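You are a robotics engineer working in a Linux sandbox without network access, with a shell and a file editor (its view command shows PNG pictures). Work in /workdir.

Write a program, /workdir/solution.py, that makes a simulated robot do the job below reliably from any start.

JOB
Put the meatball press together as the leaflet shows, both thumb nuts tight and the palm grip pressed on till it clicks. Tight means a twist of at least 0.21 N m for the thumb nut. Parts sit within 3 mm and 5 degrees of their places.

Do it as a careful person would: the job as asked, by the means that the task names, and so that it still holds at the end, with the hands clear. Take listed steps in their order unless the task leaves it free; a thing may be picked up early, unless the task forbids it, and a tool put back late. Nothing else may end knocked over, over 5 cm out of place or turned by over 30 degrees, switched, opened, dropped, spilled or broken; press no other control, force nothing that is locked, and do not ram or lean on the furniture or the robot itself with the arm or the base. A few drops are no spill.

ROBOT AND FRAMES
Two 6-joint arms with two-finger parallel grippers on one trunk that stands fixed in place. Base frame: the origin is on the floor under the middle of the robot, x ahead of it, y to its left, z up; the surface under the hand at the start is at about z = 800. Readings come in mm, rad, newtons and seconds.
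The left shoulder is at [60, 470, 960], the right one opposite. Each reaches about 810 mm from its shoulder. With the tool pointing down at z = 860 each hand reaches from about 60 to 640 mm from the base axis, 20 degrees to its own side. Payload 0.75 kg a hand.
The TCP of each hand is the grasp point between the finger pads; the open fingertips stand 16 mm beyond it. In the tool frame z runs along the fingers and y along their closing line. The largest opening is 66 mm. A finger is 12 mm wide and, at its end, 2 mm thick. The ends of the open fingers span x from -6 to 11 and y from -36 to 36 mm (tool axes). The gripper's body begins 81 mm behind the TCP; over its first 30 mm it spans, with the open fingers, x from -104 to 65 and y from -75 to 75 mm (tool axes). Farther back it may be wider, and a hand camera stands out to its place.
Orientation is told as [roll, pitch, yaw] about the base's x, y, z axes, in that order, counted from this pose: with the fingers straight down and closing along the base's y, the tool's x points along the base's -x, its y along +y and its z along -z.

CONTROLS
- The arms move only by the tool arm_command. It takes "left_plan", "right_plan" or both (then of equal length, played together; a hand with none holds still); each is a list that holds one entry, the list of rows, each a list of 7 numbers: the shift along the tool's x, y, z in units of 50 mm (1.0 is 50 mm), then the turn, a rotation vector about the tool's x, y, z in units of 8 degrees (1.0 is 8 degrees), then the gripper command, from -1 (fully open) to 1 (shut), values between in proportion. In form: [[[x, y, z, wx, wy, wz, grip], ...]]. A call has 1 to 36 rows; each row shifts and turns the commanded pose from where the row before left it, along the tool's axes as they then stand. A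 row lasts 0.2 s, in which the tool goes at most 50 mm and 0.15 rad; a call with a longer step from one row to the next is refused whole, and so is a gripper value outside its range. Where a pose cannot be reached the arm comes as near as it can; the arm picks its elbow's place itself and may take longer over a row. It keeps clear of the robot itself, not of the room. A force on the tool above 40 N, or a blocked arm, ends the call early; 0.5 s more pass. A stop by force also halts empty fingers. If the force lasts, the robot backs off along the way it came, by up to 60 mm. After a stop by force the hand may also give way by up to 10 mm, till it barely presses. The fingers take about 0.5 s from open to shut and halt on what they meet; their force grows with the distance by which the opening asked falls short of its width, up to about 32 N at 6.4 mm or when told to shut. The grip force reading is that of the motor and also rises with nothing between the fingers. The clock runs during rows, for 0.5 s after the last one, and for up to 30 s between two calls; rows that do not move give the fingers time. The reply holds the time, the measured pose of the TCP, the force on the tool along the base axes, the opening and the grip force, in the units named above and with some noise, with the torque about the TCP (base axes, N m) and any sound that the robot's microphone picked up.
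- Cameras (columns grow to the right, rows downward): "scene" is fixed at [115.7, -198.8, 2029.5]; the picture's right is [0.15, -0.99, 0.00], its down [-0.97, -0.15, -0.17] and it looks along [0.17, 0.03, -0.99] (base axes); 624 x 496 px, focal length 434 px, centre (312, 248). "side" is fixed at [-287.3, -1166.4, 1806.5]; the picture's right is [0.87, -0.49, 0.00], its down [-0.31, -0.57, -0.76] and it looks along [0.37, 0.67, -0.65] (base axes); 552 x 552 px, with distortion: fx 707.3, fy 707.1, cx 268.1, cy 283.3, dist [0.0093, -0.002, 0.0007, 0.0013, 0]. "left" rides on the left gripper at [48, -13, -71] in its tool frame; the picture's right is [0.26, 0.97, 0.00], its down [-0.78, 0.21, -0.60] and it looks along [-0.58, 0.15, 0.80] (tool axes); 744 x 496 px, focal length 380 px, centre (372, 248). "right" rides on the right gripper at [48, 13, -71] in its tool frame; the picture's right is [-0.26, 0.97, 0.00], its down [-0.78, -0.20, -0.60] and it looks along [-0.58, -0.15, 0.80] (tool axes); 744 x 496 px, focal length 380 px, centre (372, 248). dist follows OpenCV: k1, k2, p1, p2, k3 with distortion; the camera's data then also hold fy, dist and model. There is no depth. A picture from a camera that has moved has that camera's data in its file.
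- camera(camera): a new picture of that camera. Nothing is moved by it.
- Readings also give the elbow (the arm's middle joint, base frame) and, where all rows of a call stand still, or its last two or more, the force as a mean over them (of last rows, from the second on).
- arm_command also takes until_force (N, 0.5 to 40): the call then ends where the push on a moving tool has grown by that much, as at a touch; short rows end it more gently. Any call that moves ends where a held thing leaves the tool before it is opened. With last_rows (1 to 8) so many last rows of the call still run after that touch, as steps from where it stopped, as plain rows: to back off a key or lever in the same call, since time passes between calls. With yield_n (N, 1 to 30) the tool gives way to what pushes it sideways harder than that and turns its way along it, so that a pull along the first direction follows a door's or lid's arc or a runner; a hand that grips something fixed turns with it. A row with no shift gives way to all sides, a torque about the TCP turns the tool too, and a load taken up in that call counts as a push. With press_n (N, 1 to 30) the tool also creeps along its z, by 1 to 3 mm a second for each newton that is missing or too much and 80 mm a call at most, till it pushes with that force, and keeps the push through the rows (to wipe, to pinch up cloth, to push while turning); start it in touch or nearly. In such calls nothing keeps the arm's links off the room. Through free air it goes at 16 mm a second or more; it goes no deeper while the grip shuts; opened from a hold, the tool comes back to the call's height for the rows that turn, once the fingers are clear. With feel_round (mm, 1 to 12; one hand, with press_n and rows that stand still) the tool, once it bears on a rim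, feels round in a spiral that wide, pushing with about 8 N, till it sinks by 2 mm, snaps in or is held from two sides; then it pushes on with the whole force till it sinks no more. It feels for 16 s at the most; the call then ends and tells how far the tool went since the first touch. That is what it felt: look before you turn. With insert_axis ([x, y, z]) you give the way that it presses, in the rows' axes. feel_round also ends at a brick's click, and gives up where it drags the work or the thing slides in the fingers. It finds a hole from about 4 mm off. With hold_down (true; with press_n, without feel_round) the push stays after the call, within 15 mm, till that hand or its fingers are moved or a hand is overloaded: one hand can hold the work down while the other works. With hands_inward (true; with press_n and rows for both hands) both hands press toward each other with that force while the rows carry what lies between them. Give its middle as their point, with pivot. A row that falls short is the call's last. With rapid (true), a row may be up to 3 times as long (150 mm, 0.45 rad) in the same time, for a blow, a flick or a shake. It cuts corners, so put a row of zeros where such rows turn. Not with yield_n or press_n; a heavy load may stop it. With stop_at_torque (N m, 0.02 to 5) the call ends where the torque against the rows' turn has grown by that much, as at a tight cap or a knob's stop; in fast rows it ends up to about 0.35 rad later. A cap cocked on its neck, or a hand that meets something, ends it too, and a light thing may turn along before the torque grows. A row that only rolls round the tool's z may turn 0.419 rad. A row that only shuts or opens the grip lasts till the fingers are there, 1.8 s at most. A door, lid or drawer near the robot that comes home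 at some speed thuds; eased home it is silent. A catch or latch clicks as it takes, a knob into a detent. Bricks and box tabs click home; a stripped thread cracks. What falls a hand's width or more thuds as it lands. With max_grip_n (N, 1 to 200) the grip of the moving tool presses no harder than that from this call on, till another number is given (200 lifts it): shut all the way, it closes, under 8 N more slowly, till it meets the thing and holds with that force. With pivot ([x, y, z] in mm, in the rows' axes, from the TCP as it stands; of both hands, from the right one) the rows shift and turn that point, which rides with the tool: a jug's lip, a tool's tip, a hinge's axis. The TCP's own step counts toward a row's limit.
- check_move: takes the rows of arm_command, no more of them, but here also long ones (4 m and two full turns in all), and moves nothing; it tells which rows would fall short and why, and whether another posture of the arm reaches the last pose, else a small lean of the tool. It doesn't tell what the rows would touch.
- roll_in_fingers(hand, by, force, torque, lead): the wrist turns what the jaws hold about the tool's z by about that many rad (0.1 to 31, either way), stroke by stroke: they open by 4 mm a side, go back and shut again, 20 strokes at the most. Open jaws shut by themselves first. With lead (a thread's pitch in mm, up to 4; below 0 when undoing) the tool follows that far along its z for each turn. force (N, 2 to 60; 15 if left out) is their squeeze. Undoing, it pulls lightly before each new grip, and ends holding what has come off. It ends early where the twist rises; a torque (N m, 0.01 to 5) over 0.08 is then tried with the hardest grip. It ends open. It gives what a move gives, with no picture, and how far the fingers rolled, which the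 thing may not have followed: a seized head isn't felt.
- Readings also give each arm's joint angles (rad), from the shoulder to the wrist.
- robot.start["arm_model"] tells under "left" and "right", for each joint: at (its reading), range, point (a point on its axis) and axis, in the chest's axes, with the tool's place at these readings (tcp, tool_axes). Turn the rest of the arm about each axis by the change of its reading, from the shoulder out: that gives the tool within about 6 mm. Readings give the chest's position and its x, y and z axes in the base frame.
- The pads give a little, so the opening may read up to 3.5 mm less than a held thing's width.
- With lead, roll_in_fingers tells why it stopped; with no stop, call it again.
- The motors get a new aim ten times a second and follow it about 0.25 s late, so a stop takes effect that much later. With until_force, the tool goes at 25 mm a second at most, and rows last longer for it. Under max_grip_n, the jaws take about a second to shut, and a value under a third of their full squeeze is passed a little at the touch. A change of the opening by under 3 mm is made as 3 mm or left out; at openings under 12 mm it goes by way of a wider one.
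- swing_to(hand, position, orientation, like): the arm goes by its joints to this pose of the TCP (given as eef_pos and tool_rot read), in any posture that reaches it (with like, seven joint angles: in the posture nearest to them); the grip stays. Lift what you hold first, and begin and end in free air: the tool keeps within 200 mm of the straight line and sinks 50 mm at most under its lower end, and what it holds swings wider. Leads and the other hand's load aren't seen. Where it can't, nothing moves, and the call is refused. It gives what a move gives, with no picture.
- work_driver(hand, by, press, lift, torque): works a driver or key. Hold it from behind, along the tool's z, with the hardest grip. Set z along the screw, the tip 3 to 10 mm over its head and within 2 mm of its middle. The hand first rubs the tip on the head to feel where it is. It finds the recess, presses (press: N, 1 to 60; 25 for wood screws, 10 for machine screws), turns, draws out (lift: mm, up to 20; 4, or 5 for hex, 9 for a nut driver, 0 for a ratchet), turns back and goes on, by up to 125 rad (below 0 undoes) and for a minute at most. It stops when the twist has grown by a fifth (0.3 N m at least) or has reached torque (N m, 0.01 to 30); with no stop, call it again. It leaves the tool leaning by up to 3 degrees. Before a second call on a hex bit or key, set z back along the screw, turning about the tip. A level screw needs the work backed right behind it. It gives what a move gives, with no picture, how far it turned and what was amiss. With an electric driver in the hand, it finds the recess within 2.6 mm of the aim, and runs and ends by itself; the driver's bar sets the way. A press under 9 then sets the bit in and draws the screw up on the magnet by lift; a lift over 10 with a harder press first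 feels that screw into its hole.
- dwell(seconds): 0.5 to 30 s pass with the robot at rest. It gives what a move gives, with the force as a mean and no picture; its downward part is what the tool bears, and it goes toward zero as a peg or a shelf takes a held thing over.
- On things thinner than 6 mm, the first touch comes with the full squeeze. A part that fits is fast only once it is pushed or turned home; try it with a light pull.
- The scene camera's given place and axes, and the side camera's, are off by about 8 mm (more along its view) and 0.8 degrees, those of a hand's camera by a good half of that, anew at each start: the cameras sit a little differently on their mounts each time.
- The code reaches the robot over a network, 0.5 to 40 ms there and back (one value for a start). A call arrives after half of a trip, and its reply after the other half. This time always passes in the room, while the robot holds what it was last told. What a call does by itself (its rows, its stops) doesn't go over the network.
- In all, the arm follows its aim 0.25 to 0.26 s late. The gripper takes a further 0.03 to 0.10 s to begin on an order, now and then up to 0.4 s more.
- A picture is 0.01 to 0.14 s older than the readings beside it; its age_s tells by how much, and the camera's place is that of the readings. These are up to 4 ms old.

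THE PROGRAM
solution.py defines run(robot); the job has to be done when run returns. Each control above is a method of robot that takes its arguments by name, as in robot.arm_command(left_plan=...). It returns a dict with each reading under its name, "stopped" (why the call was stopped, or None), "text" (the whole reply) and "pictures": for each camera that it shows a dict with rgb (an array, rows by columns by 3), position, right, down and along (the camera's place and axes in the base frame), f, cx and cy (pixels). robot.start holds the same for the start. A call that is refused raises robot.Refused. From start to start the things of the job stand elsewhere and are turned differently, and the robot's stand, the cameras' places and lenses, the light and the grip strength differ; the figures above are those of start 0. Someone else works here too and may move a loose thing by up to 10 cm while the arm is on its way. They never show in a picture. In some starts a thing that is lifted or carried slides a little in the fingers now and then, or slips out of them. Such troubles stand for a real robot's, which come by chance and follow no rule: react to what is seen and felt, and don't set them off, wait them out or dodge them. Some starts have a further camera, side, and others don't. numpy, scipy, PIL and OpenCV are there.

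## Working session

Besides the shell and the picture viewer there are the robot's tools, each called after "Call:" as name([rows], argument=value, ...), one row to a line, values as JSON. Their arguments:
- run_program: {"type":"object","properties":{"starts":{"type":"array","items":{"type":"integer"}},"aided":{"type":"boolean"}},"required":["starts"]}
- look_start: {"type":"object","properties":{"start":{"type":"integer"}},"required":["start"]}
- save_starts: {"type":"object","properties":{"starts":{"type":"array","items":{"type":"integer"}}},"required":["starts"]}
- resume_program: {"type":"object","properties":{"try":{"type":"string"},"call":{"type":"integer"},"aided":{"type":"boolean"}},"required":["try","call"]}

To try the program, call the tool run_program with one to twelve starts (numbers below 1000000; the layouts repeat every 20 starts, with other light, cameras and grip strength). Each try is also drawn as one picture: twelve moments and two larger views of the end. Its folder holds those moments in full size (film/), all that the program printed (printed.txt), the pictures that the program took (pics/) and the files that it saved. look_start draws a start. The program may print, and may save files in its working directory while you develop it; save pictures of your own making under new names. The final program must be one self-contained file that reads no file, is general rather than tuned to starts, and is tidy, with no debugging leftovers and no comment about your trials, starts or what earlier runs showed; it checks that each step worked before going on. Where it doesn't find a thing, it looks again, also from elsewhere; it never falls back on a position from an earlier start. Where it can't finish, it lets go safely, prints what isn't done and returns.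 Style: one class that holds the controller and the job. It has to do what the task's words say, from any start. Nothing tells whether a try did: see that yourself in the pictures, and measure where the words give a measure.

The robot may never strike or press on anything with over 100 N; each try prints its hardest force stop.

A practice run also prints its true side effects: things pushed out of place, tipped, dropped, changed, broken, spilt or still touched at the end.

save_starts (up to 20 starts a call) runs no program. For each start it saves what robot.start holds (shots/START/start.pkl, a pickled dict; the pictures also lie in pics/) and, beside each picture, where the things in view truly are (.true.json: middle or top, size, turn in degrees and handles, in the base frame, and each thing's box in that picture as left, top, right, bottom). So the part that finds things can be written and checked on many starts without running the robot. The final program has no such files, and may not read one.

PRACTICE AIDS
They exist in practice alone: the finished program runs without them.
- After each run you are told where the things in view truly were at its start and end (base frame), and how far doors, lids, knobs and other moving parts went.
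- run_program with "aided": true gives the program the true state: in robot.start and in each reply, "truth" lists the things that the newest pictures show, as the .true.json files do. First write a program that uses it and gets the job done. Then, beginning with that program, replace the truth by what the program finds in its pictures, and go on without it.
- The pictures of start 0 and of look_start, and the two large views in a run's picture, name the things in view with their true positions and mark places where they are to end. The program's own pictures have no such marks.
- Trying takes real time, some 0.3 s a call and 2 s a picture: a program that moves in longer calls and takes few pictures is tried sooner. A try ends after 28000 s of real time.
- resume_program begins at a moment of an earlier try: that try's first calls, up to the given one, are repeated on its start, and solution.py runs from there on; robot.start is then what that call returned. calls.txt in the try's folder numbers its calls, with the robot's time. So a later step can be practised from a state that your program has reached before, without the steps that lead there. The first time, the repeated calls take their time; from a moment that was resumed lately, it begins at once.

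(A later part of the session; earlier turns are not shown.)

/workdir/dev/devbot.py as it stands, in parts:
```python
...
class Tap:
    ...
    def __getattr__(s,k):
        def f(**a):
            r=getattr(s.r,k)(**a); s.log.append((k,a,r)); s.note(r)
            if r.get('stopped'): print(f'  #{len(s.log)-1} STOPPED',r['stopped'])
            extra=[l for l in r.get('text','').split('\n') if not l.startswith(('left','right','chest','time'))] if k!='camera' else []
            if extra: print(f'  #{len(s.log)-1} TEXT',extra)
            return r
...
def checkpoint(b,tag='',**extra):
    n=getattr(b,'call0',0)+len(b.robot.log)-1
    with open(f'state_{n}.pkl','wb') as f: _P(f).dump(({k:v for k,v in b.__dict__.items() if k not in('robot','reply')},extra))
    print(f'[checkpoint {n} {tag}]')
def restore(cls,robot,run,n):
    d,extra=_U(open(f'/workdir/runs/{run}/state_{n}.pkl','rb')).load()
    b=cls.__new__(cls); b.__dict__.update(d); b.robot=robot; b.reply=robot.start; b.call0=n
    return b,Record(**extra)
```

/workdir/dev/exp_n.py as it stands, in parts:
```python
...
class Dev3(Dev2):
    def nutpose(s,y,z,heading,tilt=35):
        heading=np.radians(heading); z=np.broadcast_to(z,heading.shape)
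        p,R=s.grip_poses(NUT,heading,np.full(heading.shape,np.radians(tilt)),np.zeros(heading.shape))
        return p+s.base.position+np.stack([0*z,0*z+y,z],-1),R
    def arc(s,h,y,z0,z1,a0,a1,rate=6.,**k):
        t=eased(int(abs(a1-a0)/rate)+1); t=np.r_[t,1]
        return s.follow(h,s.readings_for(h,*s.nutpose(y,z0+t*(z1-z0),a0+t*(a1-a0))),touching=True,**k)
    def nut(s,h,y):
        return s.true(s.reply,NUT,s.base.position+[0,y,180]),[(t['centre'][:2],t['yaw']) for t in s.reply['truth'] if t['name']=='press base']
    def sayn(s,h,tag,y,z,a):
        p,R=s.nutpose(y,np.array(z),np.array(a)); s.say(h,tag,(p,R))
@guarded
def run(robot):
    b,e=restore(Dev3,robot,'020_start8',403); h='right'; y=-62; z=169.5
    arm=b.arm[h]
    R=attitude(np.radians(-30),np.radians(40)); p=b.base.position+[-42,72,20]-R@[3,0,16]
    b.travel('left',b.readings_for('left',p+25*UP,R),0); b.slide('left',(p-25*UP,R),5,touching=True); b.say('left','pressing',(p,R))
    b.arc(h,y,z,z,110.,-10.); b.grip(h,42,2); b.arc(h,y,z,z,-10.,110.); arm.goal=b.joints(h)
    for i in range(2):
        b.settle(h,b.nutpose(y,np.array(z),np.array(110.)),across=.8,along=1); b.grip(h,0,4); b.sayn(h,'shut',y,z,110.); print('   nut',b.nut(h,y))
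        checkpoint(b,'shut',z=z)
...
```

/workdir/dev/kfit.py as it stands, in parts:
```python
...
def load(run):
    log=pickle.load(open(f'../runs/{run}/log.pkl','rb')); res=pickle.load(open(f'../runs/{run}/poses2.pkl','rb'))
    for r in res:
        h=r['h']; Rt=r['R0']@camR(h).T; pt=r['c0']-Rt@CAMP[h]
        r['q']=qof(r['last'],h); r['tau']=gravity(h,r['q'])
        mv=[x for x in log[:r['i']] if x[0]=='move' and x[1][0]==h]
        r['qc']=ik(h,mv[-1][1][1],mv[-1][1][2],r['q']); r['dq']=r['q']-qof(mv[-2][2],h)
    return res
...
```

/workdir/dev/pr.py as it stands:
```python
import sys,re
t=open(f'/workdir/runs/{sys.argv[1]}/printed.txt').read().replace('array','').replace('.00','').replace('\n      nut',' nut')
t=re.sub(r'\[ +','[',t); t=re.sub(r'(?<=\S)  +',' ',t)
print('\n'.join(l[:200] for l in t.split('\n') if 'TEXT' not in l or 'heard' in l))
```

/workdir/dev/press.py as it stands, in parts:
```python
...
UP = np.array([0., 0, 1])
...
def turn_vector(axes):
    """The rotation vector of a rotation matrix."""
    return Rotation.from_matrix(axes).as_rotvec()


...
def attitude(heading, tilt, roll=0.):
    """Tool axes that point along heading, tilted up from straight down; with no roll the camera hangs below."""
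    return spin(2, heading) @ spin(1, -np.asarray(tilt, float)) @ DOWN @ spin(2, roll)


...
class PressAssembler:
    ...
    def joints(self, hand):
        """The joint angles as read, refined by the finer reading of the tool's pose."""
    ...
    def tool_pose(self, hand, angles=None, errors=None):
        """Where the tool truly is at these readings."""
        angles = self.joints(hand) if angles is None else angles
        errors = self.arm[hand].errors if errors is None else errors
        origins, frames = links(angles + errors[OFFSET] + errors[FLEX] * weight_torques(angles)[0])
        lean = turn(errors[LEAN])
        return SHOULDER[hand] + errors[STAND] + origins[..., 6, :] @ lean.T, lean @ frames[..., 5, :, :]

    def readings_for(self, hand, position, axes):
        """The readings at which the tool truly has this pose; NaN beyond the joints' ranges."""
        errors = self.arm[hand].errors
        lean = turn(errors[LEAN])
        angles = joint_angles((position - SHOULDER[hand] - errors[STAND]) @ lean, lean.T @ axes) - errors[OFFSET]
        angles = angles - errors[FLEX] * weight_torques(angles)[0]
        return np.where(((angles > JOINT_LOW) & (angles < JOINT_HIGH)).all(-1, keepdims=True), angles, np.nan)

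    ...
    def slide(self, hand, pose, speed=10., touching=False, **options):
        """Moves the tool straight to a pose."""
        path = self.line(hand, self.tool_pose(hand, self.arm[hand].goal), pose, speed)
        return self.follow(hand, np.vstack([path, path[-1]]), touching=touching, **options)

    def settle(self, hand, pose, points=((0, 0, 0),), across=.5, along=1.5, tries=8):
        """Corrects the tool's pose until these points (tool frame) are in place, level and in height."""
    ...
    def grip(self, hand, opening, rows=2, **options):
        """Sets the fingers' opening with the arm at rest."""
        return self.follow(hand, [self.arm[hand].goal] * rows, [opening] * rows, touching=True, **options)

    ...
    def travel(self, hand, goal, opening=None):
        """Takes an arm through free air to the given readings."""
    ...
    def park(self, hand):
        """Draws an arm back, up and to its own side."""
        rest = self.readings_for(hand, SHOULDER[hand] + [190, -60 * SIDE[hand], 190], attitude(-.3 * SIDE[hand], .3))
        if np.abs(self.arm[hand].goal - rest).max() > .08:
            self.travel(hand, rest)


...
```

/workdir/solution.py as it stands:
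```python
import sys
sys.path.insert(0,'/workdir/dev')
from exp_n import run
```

```bash
cd /workdir/dev; python3 - <<'E'
t=open('exp_n.py').read()
t=t[:t.index('@guarded')]
t+='''@guarded
def run(robot):
    b,e=restore(Dev3,robot,'019_start8',403); h='right'; y=-62; z=169
    arm=b.arm[h]
    for a in np.arange(110.,-10,-6):
        if not b.arc(h,y,z-.7,z-.7,a,a-6): return
        b.sayn(h,f'at {a-6}',y,z,a-6); print('      nut',b.nut(h,y)[0][3],b.nut(h,y)[0][1],b.nut(h,y)[1])
        if np.linalg.norm(b.tool_pose(h)[0]-b.nutpose(y,np.array(z),np.array(a-6))[0])>7: break
'''
open('exp_n.py','w').write(t)
E
python3 - <<'E'
import pickle
log=pickle.load(open('/workdir/runs/019_start8/log.pkl','rb'))
print(log[82][2]['text'][-400:]); print([t for t in log[82][2]['truth'] if t['name'] in ('thumb nut','bridge bar')])
E
```

```text
.076]
right_force: [-5.7, -13.8, 0.5]
right_moment: [0.02, -0.1, 0.49]
right_grip_width: 28.9
right_grip_force: 29.8
right_joint angles: [1.201, 0.412, 0.0, 1.325, -0.606, 1.306, 1.421]
right_elbow: [122.9, -306.9, 1210.9]
right joints allow a turn about the tool's z of: [1.571, -4.363]
chest position: [-0.0, 0.1, 960.0]
chest axes: [[1.0, 0.0, 0.0001], [0.0, 1.0, 0.0001], [-0.0001, -0.0001, 1.0]]
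[{'name': 'bridge bar', 'centre': [349.0, 11.0, 973.0], 'size': [160.0, 30.0, 10.0], 'yaw': -90.0, 'tilt': 0, 'foot_top_z': [967.0, 978.0]}, {'name': 'thumb nut', 'centre': [348.0, -51.0, 985.0], 'size': [30.0, 29.0, 15.0], 'yaw': 147.0, 'tilt': 0, 'foot_top_z': [977.0, 993.0]}, {'name': 'thumb nut', 'centre': [465.0, -222.0, 810.0], 'size': [30.0, 29.0, 15.0], 'yaw': 167.0, 'tilt': 23, 'foot_top_z': [796.0, 824.0]}]
```

Call:
resume_program(try="019_start8", call=403, aided=true)

```text
start 8: the program ran to its end; ended at 946 s after 20 calls; force stops 0; side effects: press bridge is still touched; press nut0 is still touched; picture: runs/022_start8/film.png
truly, at the start (base frame, mm): catch cup middle [398.0, 358.0, 827.0], turned -90.0 degrees; cradle plate middle [410.0, 217.0, 824.0], turned -90.0 degrees; brass die middle [398.0, -138.0, 822.0], turned -90.0 degrees; seal ring middle [398.0, -223.0, 819.0], turned -90.0 degrees; press barrel middle [380.0, -330.0, 838.0], turned -73.0 degrees; press plunger middle [326.0, -131.0, 863.0], turned -149.0 degrees; bridge bar middle [334.0, 217.0, 822.0], turned -90.0 degrees; short spacer middle [267.0, -10.0, 835.0], turned -118.0 degrees; long spacer middle [258.0, 179.0, 848.0], turned -22.0 degrees; short spacer middle [292.0, 368.0, 835.0], turned 88.0 degrees; long spacer middle [267.0, 131.0, 848.0], turned 136.0 degrees; thumb nut middle [318.0, -285.0, 816.0], turned -173.0 degrees; thumb nut middle [465.0, -222.0, 810.0], turned 168.0 degrees; palm grip middle [264.0, -267.0, 825.0], turned 174.0 degrees; press base middle [348.0, 12.0, 902.0], turned -90.0 degrees; draining board middle [348.0, 12.0, 812.0], turned -90.0 degrees
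truly, at the end (base frame, mm): catch cup middle [348.0, 10.0, 847.0], turned 26.0 degrees; cradle plate middle [348.0, 12.0, 888.0], turned -91.0 degrees; brass die middle [349.0, 12.0, 902.0], turned 140.0 degrees; seal ring middle [348.0, 11.0, 906.0], turned -79.0 degrees; press barrel middle [349.0, 11.0, 938.0], turned 5.0 degrees; press plunger middle [349.0, 11.0, 970.0], turned 176.0 degrees; bridge bar middle [349.0, 12.0, 973.0], turned -90.0 degrees; short spacer middle [349.0, 73.0, 855.0], turned -90.0 degrees; long spacer middle [350.0, 73.0, 928.0], turned -56.0 degrees; short spacer middle [348.0, -51.0, 855.0], turned -154.0 degrees; long spacer middle [348.0, -50.0, 928.0], turned 111.0 degrees; thumb nut middle [348.0, -51.0, 985.0], turned 146.0 degrees; thumb nut middle [465.0, -222.0, 810.0], turned 167.0 degrees; palm grip middle [264.0, -267.0, 825.0], turned 174.0 degrees; press base middle [348.0, 11.0, 902.0], turned -90.0 degrees; draining board middle [348.0, 12.0, 812.0], turned -90.0 degrees
184.00] [([348.0, 11.0], -90.0)]
#7 931.0 at 68.0 err [-0.13 -0.78 -2.16] [-2.13 -7.31 10.84] F [4.5, 5.6, -2.1] M [0.1, 0.15, 0.18] w 27.8 30.3
      nut -146.0 [ 169.00  184.00] [([348.0, 11.0], -90.0)]
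#8 932.2 at 62.0 err [ 0.02 -0.35 -2.05] [-2.02 -8.36 13.92] F [5.3, 5.8, 0.7] M [0.03, 0.3, 0.28] w 27.8 30.4
      nut -152.0 [ 169.00  184.00] [([348.0, 11.0], -90.0)]
#9 933.3 at 56.0 err [ 0.13 -0.80 -2.07] [-3.72 -8.05  9.70] F [5.0, 4.4, -2.4] M [0.29, 0.18, 0.3] w 27.8 29.8
      nut -158.0 [ 169.00  184.00] [([348.0, 11.0], -90.0)]
#10 934.5 at 50.0 err [ 0.33 -0.88 -2.17] [-4.15 -7.60 17.63] F [-6.1, -12.6, -0.3] M [0.26, 0.04, 0.31] w 27.8 29.6
      nut -163.0 [ 169.00  184.00] [([348.0, 11.0], -90.0)]
#11 935.6 at 44.0 err [ 0.28 -0.61 -2.15] [-6.62 -6.18 13.00] F [-3.6, -8.7, 0.6] M [0.19, 0.13, 0.29] w 27.8 29.9
      nut -169.0 [ 169.00  184.00] [([348.0, 11.0], -90.0)]
#12 936.7 at 38.0 err [ 0.32 -0.68 -2.23] [-7.85 -6.98 15.58] F [-4.5, -11.5, -1.0] M [0.31, 0.11, 0.34] w 27.8 29.9
      nut -175.0 [ 169.00  184.00] [([348.0, 11.0], -90.0)]
#13 937.9 at 32.0 err [ 0.51 -0.64 -2.33] [-8.64 -5.98 17.28] F [-5.4, -11.8, -0.3] M [0.42, 0.13, 0.45] w 27.8 29.8
      nut 179.0 [ 169.00  184.00] [([348.0, 11.0], -90.0)]
#14 939.0 at 26.0 err [ 0.49 -0.72 -2.23] [-12.67  -5.79  19.43] F [-5.5, -12.8, 0.5] M [0.38, 0.09, 0.44] w 27.8 30.5
      nut 173.0 [ 168.00  184.00] [([348.0, 11.0], -90.0)]
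#15 940.2 at 20.0 err [ 0.54 -0.68 -2.27] [-15.99  -4.13  19.61] F [-3.7, -11.1, 1.4] M [0.22, 0.24, 0.44] w 27.8 30.1
      nut 168.0 [ 168.00  184.00] [([348.0, 11.0], -90.0)]
#16 941.3 at 14.0 err [ 0.46 -0.64 -2.18] [-18.66  -6.50  22.59] F [-4.9, -11.5, 0.7] M [0.19, 0.16, 0.45] w 28.1 29.9
      nut 162.0 [ 168.00  184.00] [([348.0, 11.0], -90.0)]
#17 942.4 at 8.0 err [ 0.51 -0.89 -2.27] [-21.30  -4.93  29.64] F [-5.4, -11.4, -0.2] M [0.08, 0.15, 0.42] w 28.1 30.0
      nut 157.0 [ 168.00  184.00] [([348.0, 11.0], -90.0)]
#18 943.6 at 2.0 err [ 0.42 -0.94 -2.18] [-28.86   0.47  29.21] F [-5.5, -14.0, -0.1] M [0.16, 0.03, 0.51] w 28.1 29.6
      nut 152.0 [ 168.00  184.00] [([348.0, 11.0], -90.0)]
#19 944.7 at -4.0 err [-0.13 -0.85 -2.00] [-28.54   1.20  36.86] F [-4.1, -12.5, 0.2] M [0.06, 0.21, 0.51] w 28.4 29.9
      nut 148.0 [ 168.00  184.00] [([348.0, 11.0], -90.0)]
#20 945.9 at -10.0 err [-1.13 -0.77 -2.06] [-27.49   6.60  38.37] F [-5.5, -13.7, 0.2] M [0.08, 0.07, 0.46] w 28.9 29.7
      nut 146.0 [ 168.00  184.00] [([348.0, 11.0], -90.0)]
```

```bash
cd /workdir/dev; python3 pr.py 022_start8
```

```text
#1 924.2 at 104.0 err [-0.29 -1.03 -1.66] [2.81 -2.05 8.38] F [7.6, 6.1, 1.8] M [-0.15, 0.35, 0.34] w 27.8 30.3 nut -113.0 [169 184] [([348.0, 11.0], -90.0)]
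#2 925.4 at 98.0 err [-0.32 -0.52 -1.91] [4.84 -5.04 16.86] F [7.7, 6.8, 1.8] M [-0.15, 0.11, 0.18] w 27.8 29.8 nut -116.0 [169 184] [([348.0, 11.0], -90.0)]
#3 926.5 at 92.0 err [-0.04 -0.41 -2.04] [-0.92 -6.70 20.05] F [7.0, 6.2, 0.9] M [-0.01, 0.11, 0.21] w 27.8 29.8 nut -122.0 [169 184] [([348.0, 11.0], -90.0)]
#4 927.6 at 86.0 err [-0.05 -0.46 -2.16] [1.27 -7.08 14.29] F [7.4, 5.7, 0.1] M [-0.19, 0.27, 0.27] w 27.8 30.4 nut -128.0 [169 184] [([348.0, 11.0], -90.0)]
#5 928.8 at 80.0 err [-0.05 -0.60 -2.08] [-1.06 -7.44 14.48] F [7.9, 6.5, 0.5] M [-0.13, 0.32, 0.3] w 27.8 30.4 nut -134.0 [169 184] [([348.0, 11.0], -90.0)]
#6 929.9 at 74.0 err [-0.19 -0.59 -2.18] [-3.17 -6.44 13.08] F [6.7, 6.6, 0.1] M [-0.25, 0.3, 0.33] w 27.8 30.2 nut -140.0 [169 184] [([348.0, 11.0], -90.0)]
#7 931.0 at 68.0 err [-0.13 -0.78 -2.16] [-2.13 -7.31 10.84] F [4.5, 5.6, -2.1] M [0.1, 0.15, 0.18] w 27.8 30.3 nut -146.0 [169 184] [([348.0, 11.0], -90.0)]
#8 932.2 at 62.0 err [0.02 -0.35 -2.05] [-2.02 -8.36 13.92] F [5.3, 5.8, 0.7] M [0.03, 0.3, 0.28] w 27.8 30.4 nut -152.0 [169 184] [([348.0, 11.0], -90.0)]
#9 933.3 at 56.0 err [0.13 -0.80 -2.07] [-3.72 -8.05 9.70] F [5.0, 4.4, -2.4] M [0.29, 0.18, 0.3] w 27.8 29.8 nut -158.0 [169 184] [([348.0, 11.0], -90.0)]
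#10 934.5 at 50.0 err [0.33 -0.88 -2.17] [-4.15 -7.60 17.63] F [-6.1, -12.6, -0.3] M [0.26, 0.04, 0.31] w 27.8 29.6 nut -163.0 [169 184] [([348.0, 11.0], -90.0)]
#11 935.6 at 44.0 err [0.28 -0.61 -2.15] [-6.62 -6.18 13] F [-3.6, -8.7, 0.6] M [0.19, 0.13, 0.29] w 27.8 29.9 nut -169.0 [169 184] [([348.0, 11.0], -90.0)]
#12 936.7 at 38.0 err [0.32 -0.68 -2.23] [-7.85 -6.98 15.58] F [-4.5, -11.5, -1.0] M [0.31, 0.11, 0.34] w 27.8 29.9 nut -175.0 [169 184] [([348.0, 11.0], -90.0)]
#13 937.9 at 32.0 err [0.51 -0.64 -2.33] [-8.64 -5.98 17.28] F [-5.4, -11.8, -0.3] M [0.42, 0.13, 0.45] w 27.8 29.8 nut 179.0 [169 184] [([348.0, 11.0], -90.0)]
#14 939.0 at 26.0 err [0.49 -0.72 -2.23] [-12.67 -5.79 19.43] F [-5.5, -12.8, 0.5] M [0.38, 0.09, 0.44] w 27.8 30.5 nut 173.0 [168 184] [([348.0, 11.0], -90.0)]
#15 940.2 at 20.0 err [0.54 -0.68 -2.27] [-15.99 -4.13 19.61] F [-3.7, -11.1, 1.4] M [0.22, 0.24, 0.44] w 27.8 30.1 nut 168.0 [168 184] [([348.0, 11.0], -90.0)]
#16 941.3 at 14.0 err [0.46 -0.64 -2.18] [-18.66 -6.50 22.59] F [-4.9, -11.5, 0.7] M [0.19, 0.16, 0.45] w 28.1 29.9 nut 162.0 [168 184] [([348.0, 11.0], -90.0)]
#17 942.4 at 8.0 err [0.51 -0.89 -2.27] [-21.30 -4.93 29.64] F [-5.4, -11.4, -0.2] M [0.08, 0.15, 0.42] w 28.1 30.0 nut 157.0 [168 184] [([348.0, 11.0], -90.0)]
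#18 943.6 at 2.0 err [0.42 -0.94 -2.18] [-28.86 0.47 29.21] F [-5.5, -14.0, -0.1] M [0.16, 0.03, 0.51] w 28.1 29.6 nut 152.0 [168 184] [([348.0, 11.0], -90.0)]
#19 944.7 at -4.0 err [-0.13 -0.85 -2] [-28.54 1.20 36.86] F [-4.1, -12.5, 0.2] M [0.06, 0.21, 0.51] w 28.4 29.9 nut 148.0 [168 184] [([348.0, 11.0], -90.0)]
#20 945.9 at -10.0 err [-1.13 -0.77 -2.06] [-27.49 6.60 38.37] F [-5.5, -13.7, 0.2] M [0.08, 0.07, 0.46] w 28.9 29.7 nut 146.0 [168 184] [([348.0, 11.0], -90.0)]
```

```bash
cd /workdir/dev; sed -i "s/l.startswith(('left','right','chest','time'))/l.startswith(('left','right','chest','time','stops so','stopped in'))/" devbot.py; python3 - <<'E'
t=open('exp_n.py').read()
t=t[:t.index('@guarded')]
t+='''def probe(b,h,y,z,tag,first=False,top=110.):
    arm=b.arm[h]; print('--',tag)
    if not first:
        b.settle(h,b.nutpose(y,np.array(z),np.array(top)),across=.8,along=1); b.grip(h,0,4)
    print('   start',b.nut(h,y)[0][3],b.tool_pose(h)[0]-b.nutpose(y,np.array(z),np.array(top))[0])
    for a in np.arange(top,top-110,-3):
        b.arc(h,y,z,z,a,a-3); M=b.reply[h+'_moment']; p,R=b.nutpose(y,np.array(z),np.array(a-3)); P,Q=b.tool_pose(h)
        print('     ',a-3,b.nut(h,y)[0][3],M[2],P-p,turn_vector(Q@R.T)*1e3)
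        if M[2]>.40: break
    b.grip(h,42,2); b.arc(h,y,z,z,a-3,top); arm.goal=b.joints(h); print('   end',b.nut(h,y))
@guarded
def run(robot):
    b,e=restore(Dev3,robot,'021_start8',410); h='right'; y=-62; z=169.5
    probe(b,h,y,z,'first',True)
    robot.dwell(seconds=30); robot.dwell(seconds=30)
    probe(b,h,y,z,'after 60 s')
    R=attitude(np.radians(-70),np.radians(35)); p=b.base.position+[0,32,169]-R@[8.3,0,16]
    b.slide(h,(b.tool_pose(h)[0]-40*b.tool_pose(h)[1][:,2],b.tool_pose(h)[1])); b.park(h)
    b.slide('left',(b.tool_pose('left')[0]+20*UP,b.tool_pose('left')[1])); b.travel('left',b.readings_for('left',p+25*UP,R),0); b.slide('left',(p-8*UP,R),3,touching=True); b.say('left','pressing',(p,R))
    b.slide('left',(p+40*UP,R)); b.park('left')
    p,R=b.nutpose(y,np.array(z),np.array(110.)); b.travel(h,b.readings_for(h,p-40*R[:,2],R)); b.slide(h,(p,R))
    probe(b,h,y,z,'after pressing the bridge')
    checkpoint(b,'end')
'''
open('exp_n.py','w').write(t)
E
```

```text
(no output)
```

Call:
resume_program(try="021_start8", call=410, aided=true)

```text
start 8: the program ran to its end; ended at 1035 s after 34 calls; force stops 1, the hardest at 40 N; side effects: none; picture: runs/023_start8/film.png
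truly, at the start (base frame, mm): catch cup middle [398.0, 358.0, 827.0], turned -90.0 degrees; cradle plate middle [410.0, 217.0, 824.0], turned -90.0 degrees; brass die middle [398.0, -138.0, 822.0], turned -90.0 degrees; seal ring middle [398.0, -223.0, 819.0], turned -90.0 degrees; press barrel middle [380.0, -330.0, 838.0], turned -73.0 degrees; press plunger middle [326.0, -131.0, 863.0], turned -149.0 degrees; bridge bar middle [334.0, 217.0, 822.0], turned -90.0 degrees; short spacer middle [267.0, -10.0, 835.0], turned -118.0 degrees; long spacer middle [258.0, 179.0, 848.0], turned -22.0 degrees; short spacer middle [292.0, 368.0, 835.0], turned 88.0 degrees; long spacer middle [267.0, 131.0, 848.0], turned 136.0 degrees; thumb nut middle [318.0, -285.0, 816.0], turned -173.0 degrees; thumb nut middle [465.0, -222.0, 810.0], turned 168.0 degrees; palm grip middle [264.0, -267.0, 825.0], turned 174.0 degrees; press base middle [348.0, 12.0, 902.0], turned -90.0 degrees; draining board middle [348.0, 12.0, 812.0], turned -90.0 degrees
truly, at the end (base frame, mm): catch cup middle [348.0, 10.0, 847.0], turned 26.0 degrees; cradle plate middle [348.0, 12.0, 888.0], turned -91.0 degrees; brass die middle [347.0, 12.0, 902.0], turned 139.0 degrees; seal ring middle [347.0, 11.0, 906.0], turned -79.0 degrees; press barrel middle [348.0, 11.0, 938.0], turned 5.0 degrees; press plunger middle [348.0, 11.0, 970.0], turned 175.0 degrees; bridge bar middle [349.0, 11.0, 973.0], turned -91.0 degrees; short spacer middle [349.0, 73.0, 855.0], turned -90.0 degrees; long spacer middle [349.0, 73.0, 928.0], turned -56.0 degrees; short spacer middle [348.0, -51.0, 855.0], turned -154.0 degrees; long spacer middle [348.0, -51.0, 928.0], turned 111.0 degrees; thumb nut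 middle [348.0, -51.0, 985.0], turned -99.0 degrees; thumb nut middle [466.0, -222.0, 810.0], turned 167.0 degrees; palm grip middle [264.0, -267.0, 825.0], turned 174.0 degrees; press base middle [349.0, 11.0, 902.0], turned -90.0 degrees; draining board middle [348.0, 12.0, 812.0], turned -90.0 degrees
-- first
   start -63.0 [-0.85  1.06 -0.07]
      107.0 -67.0 0.2 [-1.03  1.20 -0.10] [  4.22   3.79  12.33]
      104.0 -70.0 0.24 [-0.98  1.29 -0.06] [ 0.41  2.03  7.41]
      101.0 -73.0 0.2 [-0.72  1.29  0.01] [  1.94   1.30  12.34]
      98.0 -75.0 0.21 [-0.52  1.35 -0.07] [  1.89   1.95  16.35]
      95.0 -79.0 0.24 [-0.46  1.44 -0.05] [  0.62   0.26  11.15]
      92.0 -82.0 0.27 [-0.32  1.29 -0.14] [  0.93   0.62  12.30]
      89.0 -85.0 0.26 [-0.34  1.39 -0.04] [  2.42   0.92  14.30]
      86.0 -88.0 0.31 [-0.17  1.33 -0.21] [ 2.36 -1.61 14.95]
      83.0 -90.0 0.37 [-0.27  1.19 -0.31] [ 1.30 -4.34 17.69]
      80.0 -93.0 0.31 [-0.14  1.20 -0.30] [ 4.51 -9.85 21.95]
      77.0 -96.0 0.37 [ 0.01  1.41 -0.31] [ -0.65 -10.67  26.21]
      74.0 -98.0 0.44 [ 0.06  1.15 -0.40] [ -0.26 -14.03  25.26]
   end ((array([  0.00, -63.00, 176.00]), array([ 169.00,  184.00]), 0, -98.0), [([348.0, 11.0], -90.0)])
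-- after 60 s
   start -98.0 [-0.40 -0.25  0.29]
      107.0 -99.0 0.49 [-0.46 -0.22  0.21] [  8.86 -18.47  20.61]
   end ((array([  0.00, -63.00, 176.00]), array([ 169.00,  184.00]), 0, -99.0), [([349.0, 11.0], -90.0)])
#26 1018.3 pressing err [ 2.07 -0.44  0.67] [-11.77 -13.08  -5.46] F [-1.2, 1.7, 10.5] M [0.26, 0.15, -0.09] w 0.0 0.4
-- after pressing the bridge
   start -99.0 [-0.31 -0.21 -0.79]
      107.0 -99.0 0.42 [-0.68  0.32 -0.88] [  0.44 -13.19  28.31]
   end ((array([  0.00, -63.00, 176.00]), array([ 169.00,  184.00]), 0, -99.0), [([349.0, 11.0], -90.0)])
[checkpoint 444 end]
```

```bash
cd /workdir/dev; python3 pr.py 023_start8
```

```text
-- first
   start -63.0 [-0.85 1.06 -0.07]
      107.0 -67.0 0.2 [-1.03 1.20 -0.10] [4.22 3.79 12.33]
      104.0 -70.0 0.24 [-0.98 1.29 -0.06] [0.41 2.03 7.41]
      101.0 -73.0 0.2 [-0.72 1.29 0.01] [1.94 1.30 12.34]
      98.0 -75.0 0.21 [-0.52 1.35 -0.07] [1.89 1.95 16.35]
      95.0 -79.0 0.24 [-0.46 1.44 -0.05] [0.62 0.26 11.15]
      92.0 -82.0 0.27 [-0.32 1.29 -0.14] [0.93 0.62 12.30]
      89.0 -85.0 0.26 [-0.34 1.39 -0.04] [2.42 0.92 14.30]
      86.0 -88.0 0.31 [-0.17 1.33 -0.21] [2.36 -1.61 14.95]
      83.0 -90.0 0.37 [-0.27 1.19 -0.31] [1.30 -4.34 17.69]
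      80.0 -93.0 0.31 [-0.14 1.20 -0.30] [4.51 -9.85 21.95]
      77.0 -96.0 0.37 [0.01 1.41 -0.31] [-0.65 -10.67 26.21]
      74.0 -98.0 0.44 [0.06 1.15 -0.40] [-0.26 -14.03 25.26]
   end ((([0, -63, 176]), ([169, 184]), 0, -98.0), [([348.0, 11.0], -90.0)])
-- after 60 s
   start -98.0 [-0.40 -0.25 0.29]
      107.0 -99.0 0.49 [-0.46 -0.22 0.21] [8.86 -18.47 20.61]
   end ((([0, -63, 176]), ([169, 184]), 0, -99.0), [([349.0, 11.0], -90.0)])
#26 1018.3 pressing err [2.07 -0.44 0.67] [-11.77 -13.08 -5.46] F [-1.2, 1.7, 10.5] M [0.26, 0.15, -0.09] w 0.0 0.4
-- after pressing the bridge
   start -99.0 [-0.31 -0.21 -0.79]
      107.0 -99.0 0.42 [-0.68 0.32 -0.88] [0.44 -13.19 28.31]
   end ((([0, -63, 176]), ([169, 184]), 0, -99.0), [([349.0, 11.0], -90.0)])
[checkpoint 444 end]
```

```bash
cd /workdir; ls; ls dev dev/src; wc -l dev/src/*.py dev/*.py; cat dev/build.py
```

```text
dev
pics
runs
shots
solution.py
start0
v
dev:
__pycache__
an1.py
an2.py
an3.py
an4.py
ba.py
build.py
cal1.py
cal8.py
devbot.py
exp_a.py
exp_b.py
exp_c.py
exp_cal.py
exp_fric.py
exp_n.py
exp_servo.py
exp_servo2.py
fing.py
fing2.py
grip1.py
kfit.py
kfit2.py
kin.py
leaf.py
lib.py
ov.py
pics.py
pr.py
press.py
prof.py
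room.py
sag.py
shapes.py
sheet.py
src
t_plan.py
top.py
vis.py
z.py

dev/src:
00_head.py
05_geom.py
07_shapes.py
10_class.py
20_motion.py
30_plan.py
35_views.py
99_tail.py
    40 dev/src/00_head.py
    79 dev/src/05_geom.py
   124 dev/src/07_shapes.py
    17 dev/src/10_class.py
   112 dev/src/20_motion.py
   166 dev/src/30_plan.py
    43 dev/src/35_views.py
     3 dev/src/99_tail.py
    16 dev/an1.py
    15 dev/an2.py
     9 dev/an3.py
    15 dev/an4.py
    55 dev/ba.py
     8 dev/build.py
    45 dev/cal1.py
     8 dev/cal8.py
    60 dev/devbot.py
    63 dev/exp_a.py
    54 dev/exp_b.py
    10 dev/exp_c.py
    41 dev/exp_cal.py
    16 dev/exp_fric.py
    36 dev/exp_n.py
    19 dev/exp_servo.py
    19 dev/exp_servo2.py
    13 dev/fing.py
    12 dev/fing2.py
    15 dev/grip1.py
    44 dev/kfit.py
    25 dev/kfit2.py
    33 dev/kin.py
    18 dev/leaf.py
    67 dev/lib.py
    25 dev/ov.py
     7 dev/pics.py
     4 dev/pr.py
   584 dev/press.py
    15 dev/prof.py
    20 dev/room.py
    17 dev/sag.py
    24 dev/shapes.py
    14 dev/sheet.py
    13 dev/t_plan.py
    21 dev/top.py
   142 dev/vis.py
    10 dev/z.py
  2196 total
import glob,sys
def build():
    t=''.join(open(f).read() for f in sorted(glob.glob('/workdir/dev/src/*.py')))
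    open('/workdir/dev/press.py','w').write(t); return t
if __name__=='__main__':
    t=build()
    if len(sys.argv)>1 and sys.argv[1]=='final': open('/workdir/solution.py','w').write(t)
    elif len(sys.argv)>1: open('/workdir/solution.py','w').write(f"import sys\nsys.path.insert(0,'/workdir/dev')\nfrom {sys.argv[1]} import run\n")
```

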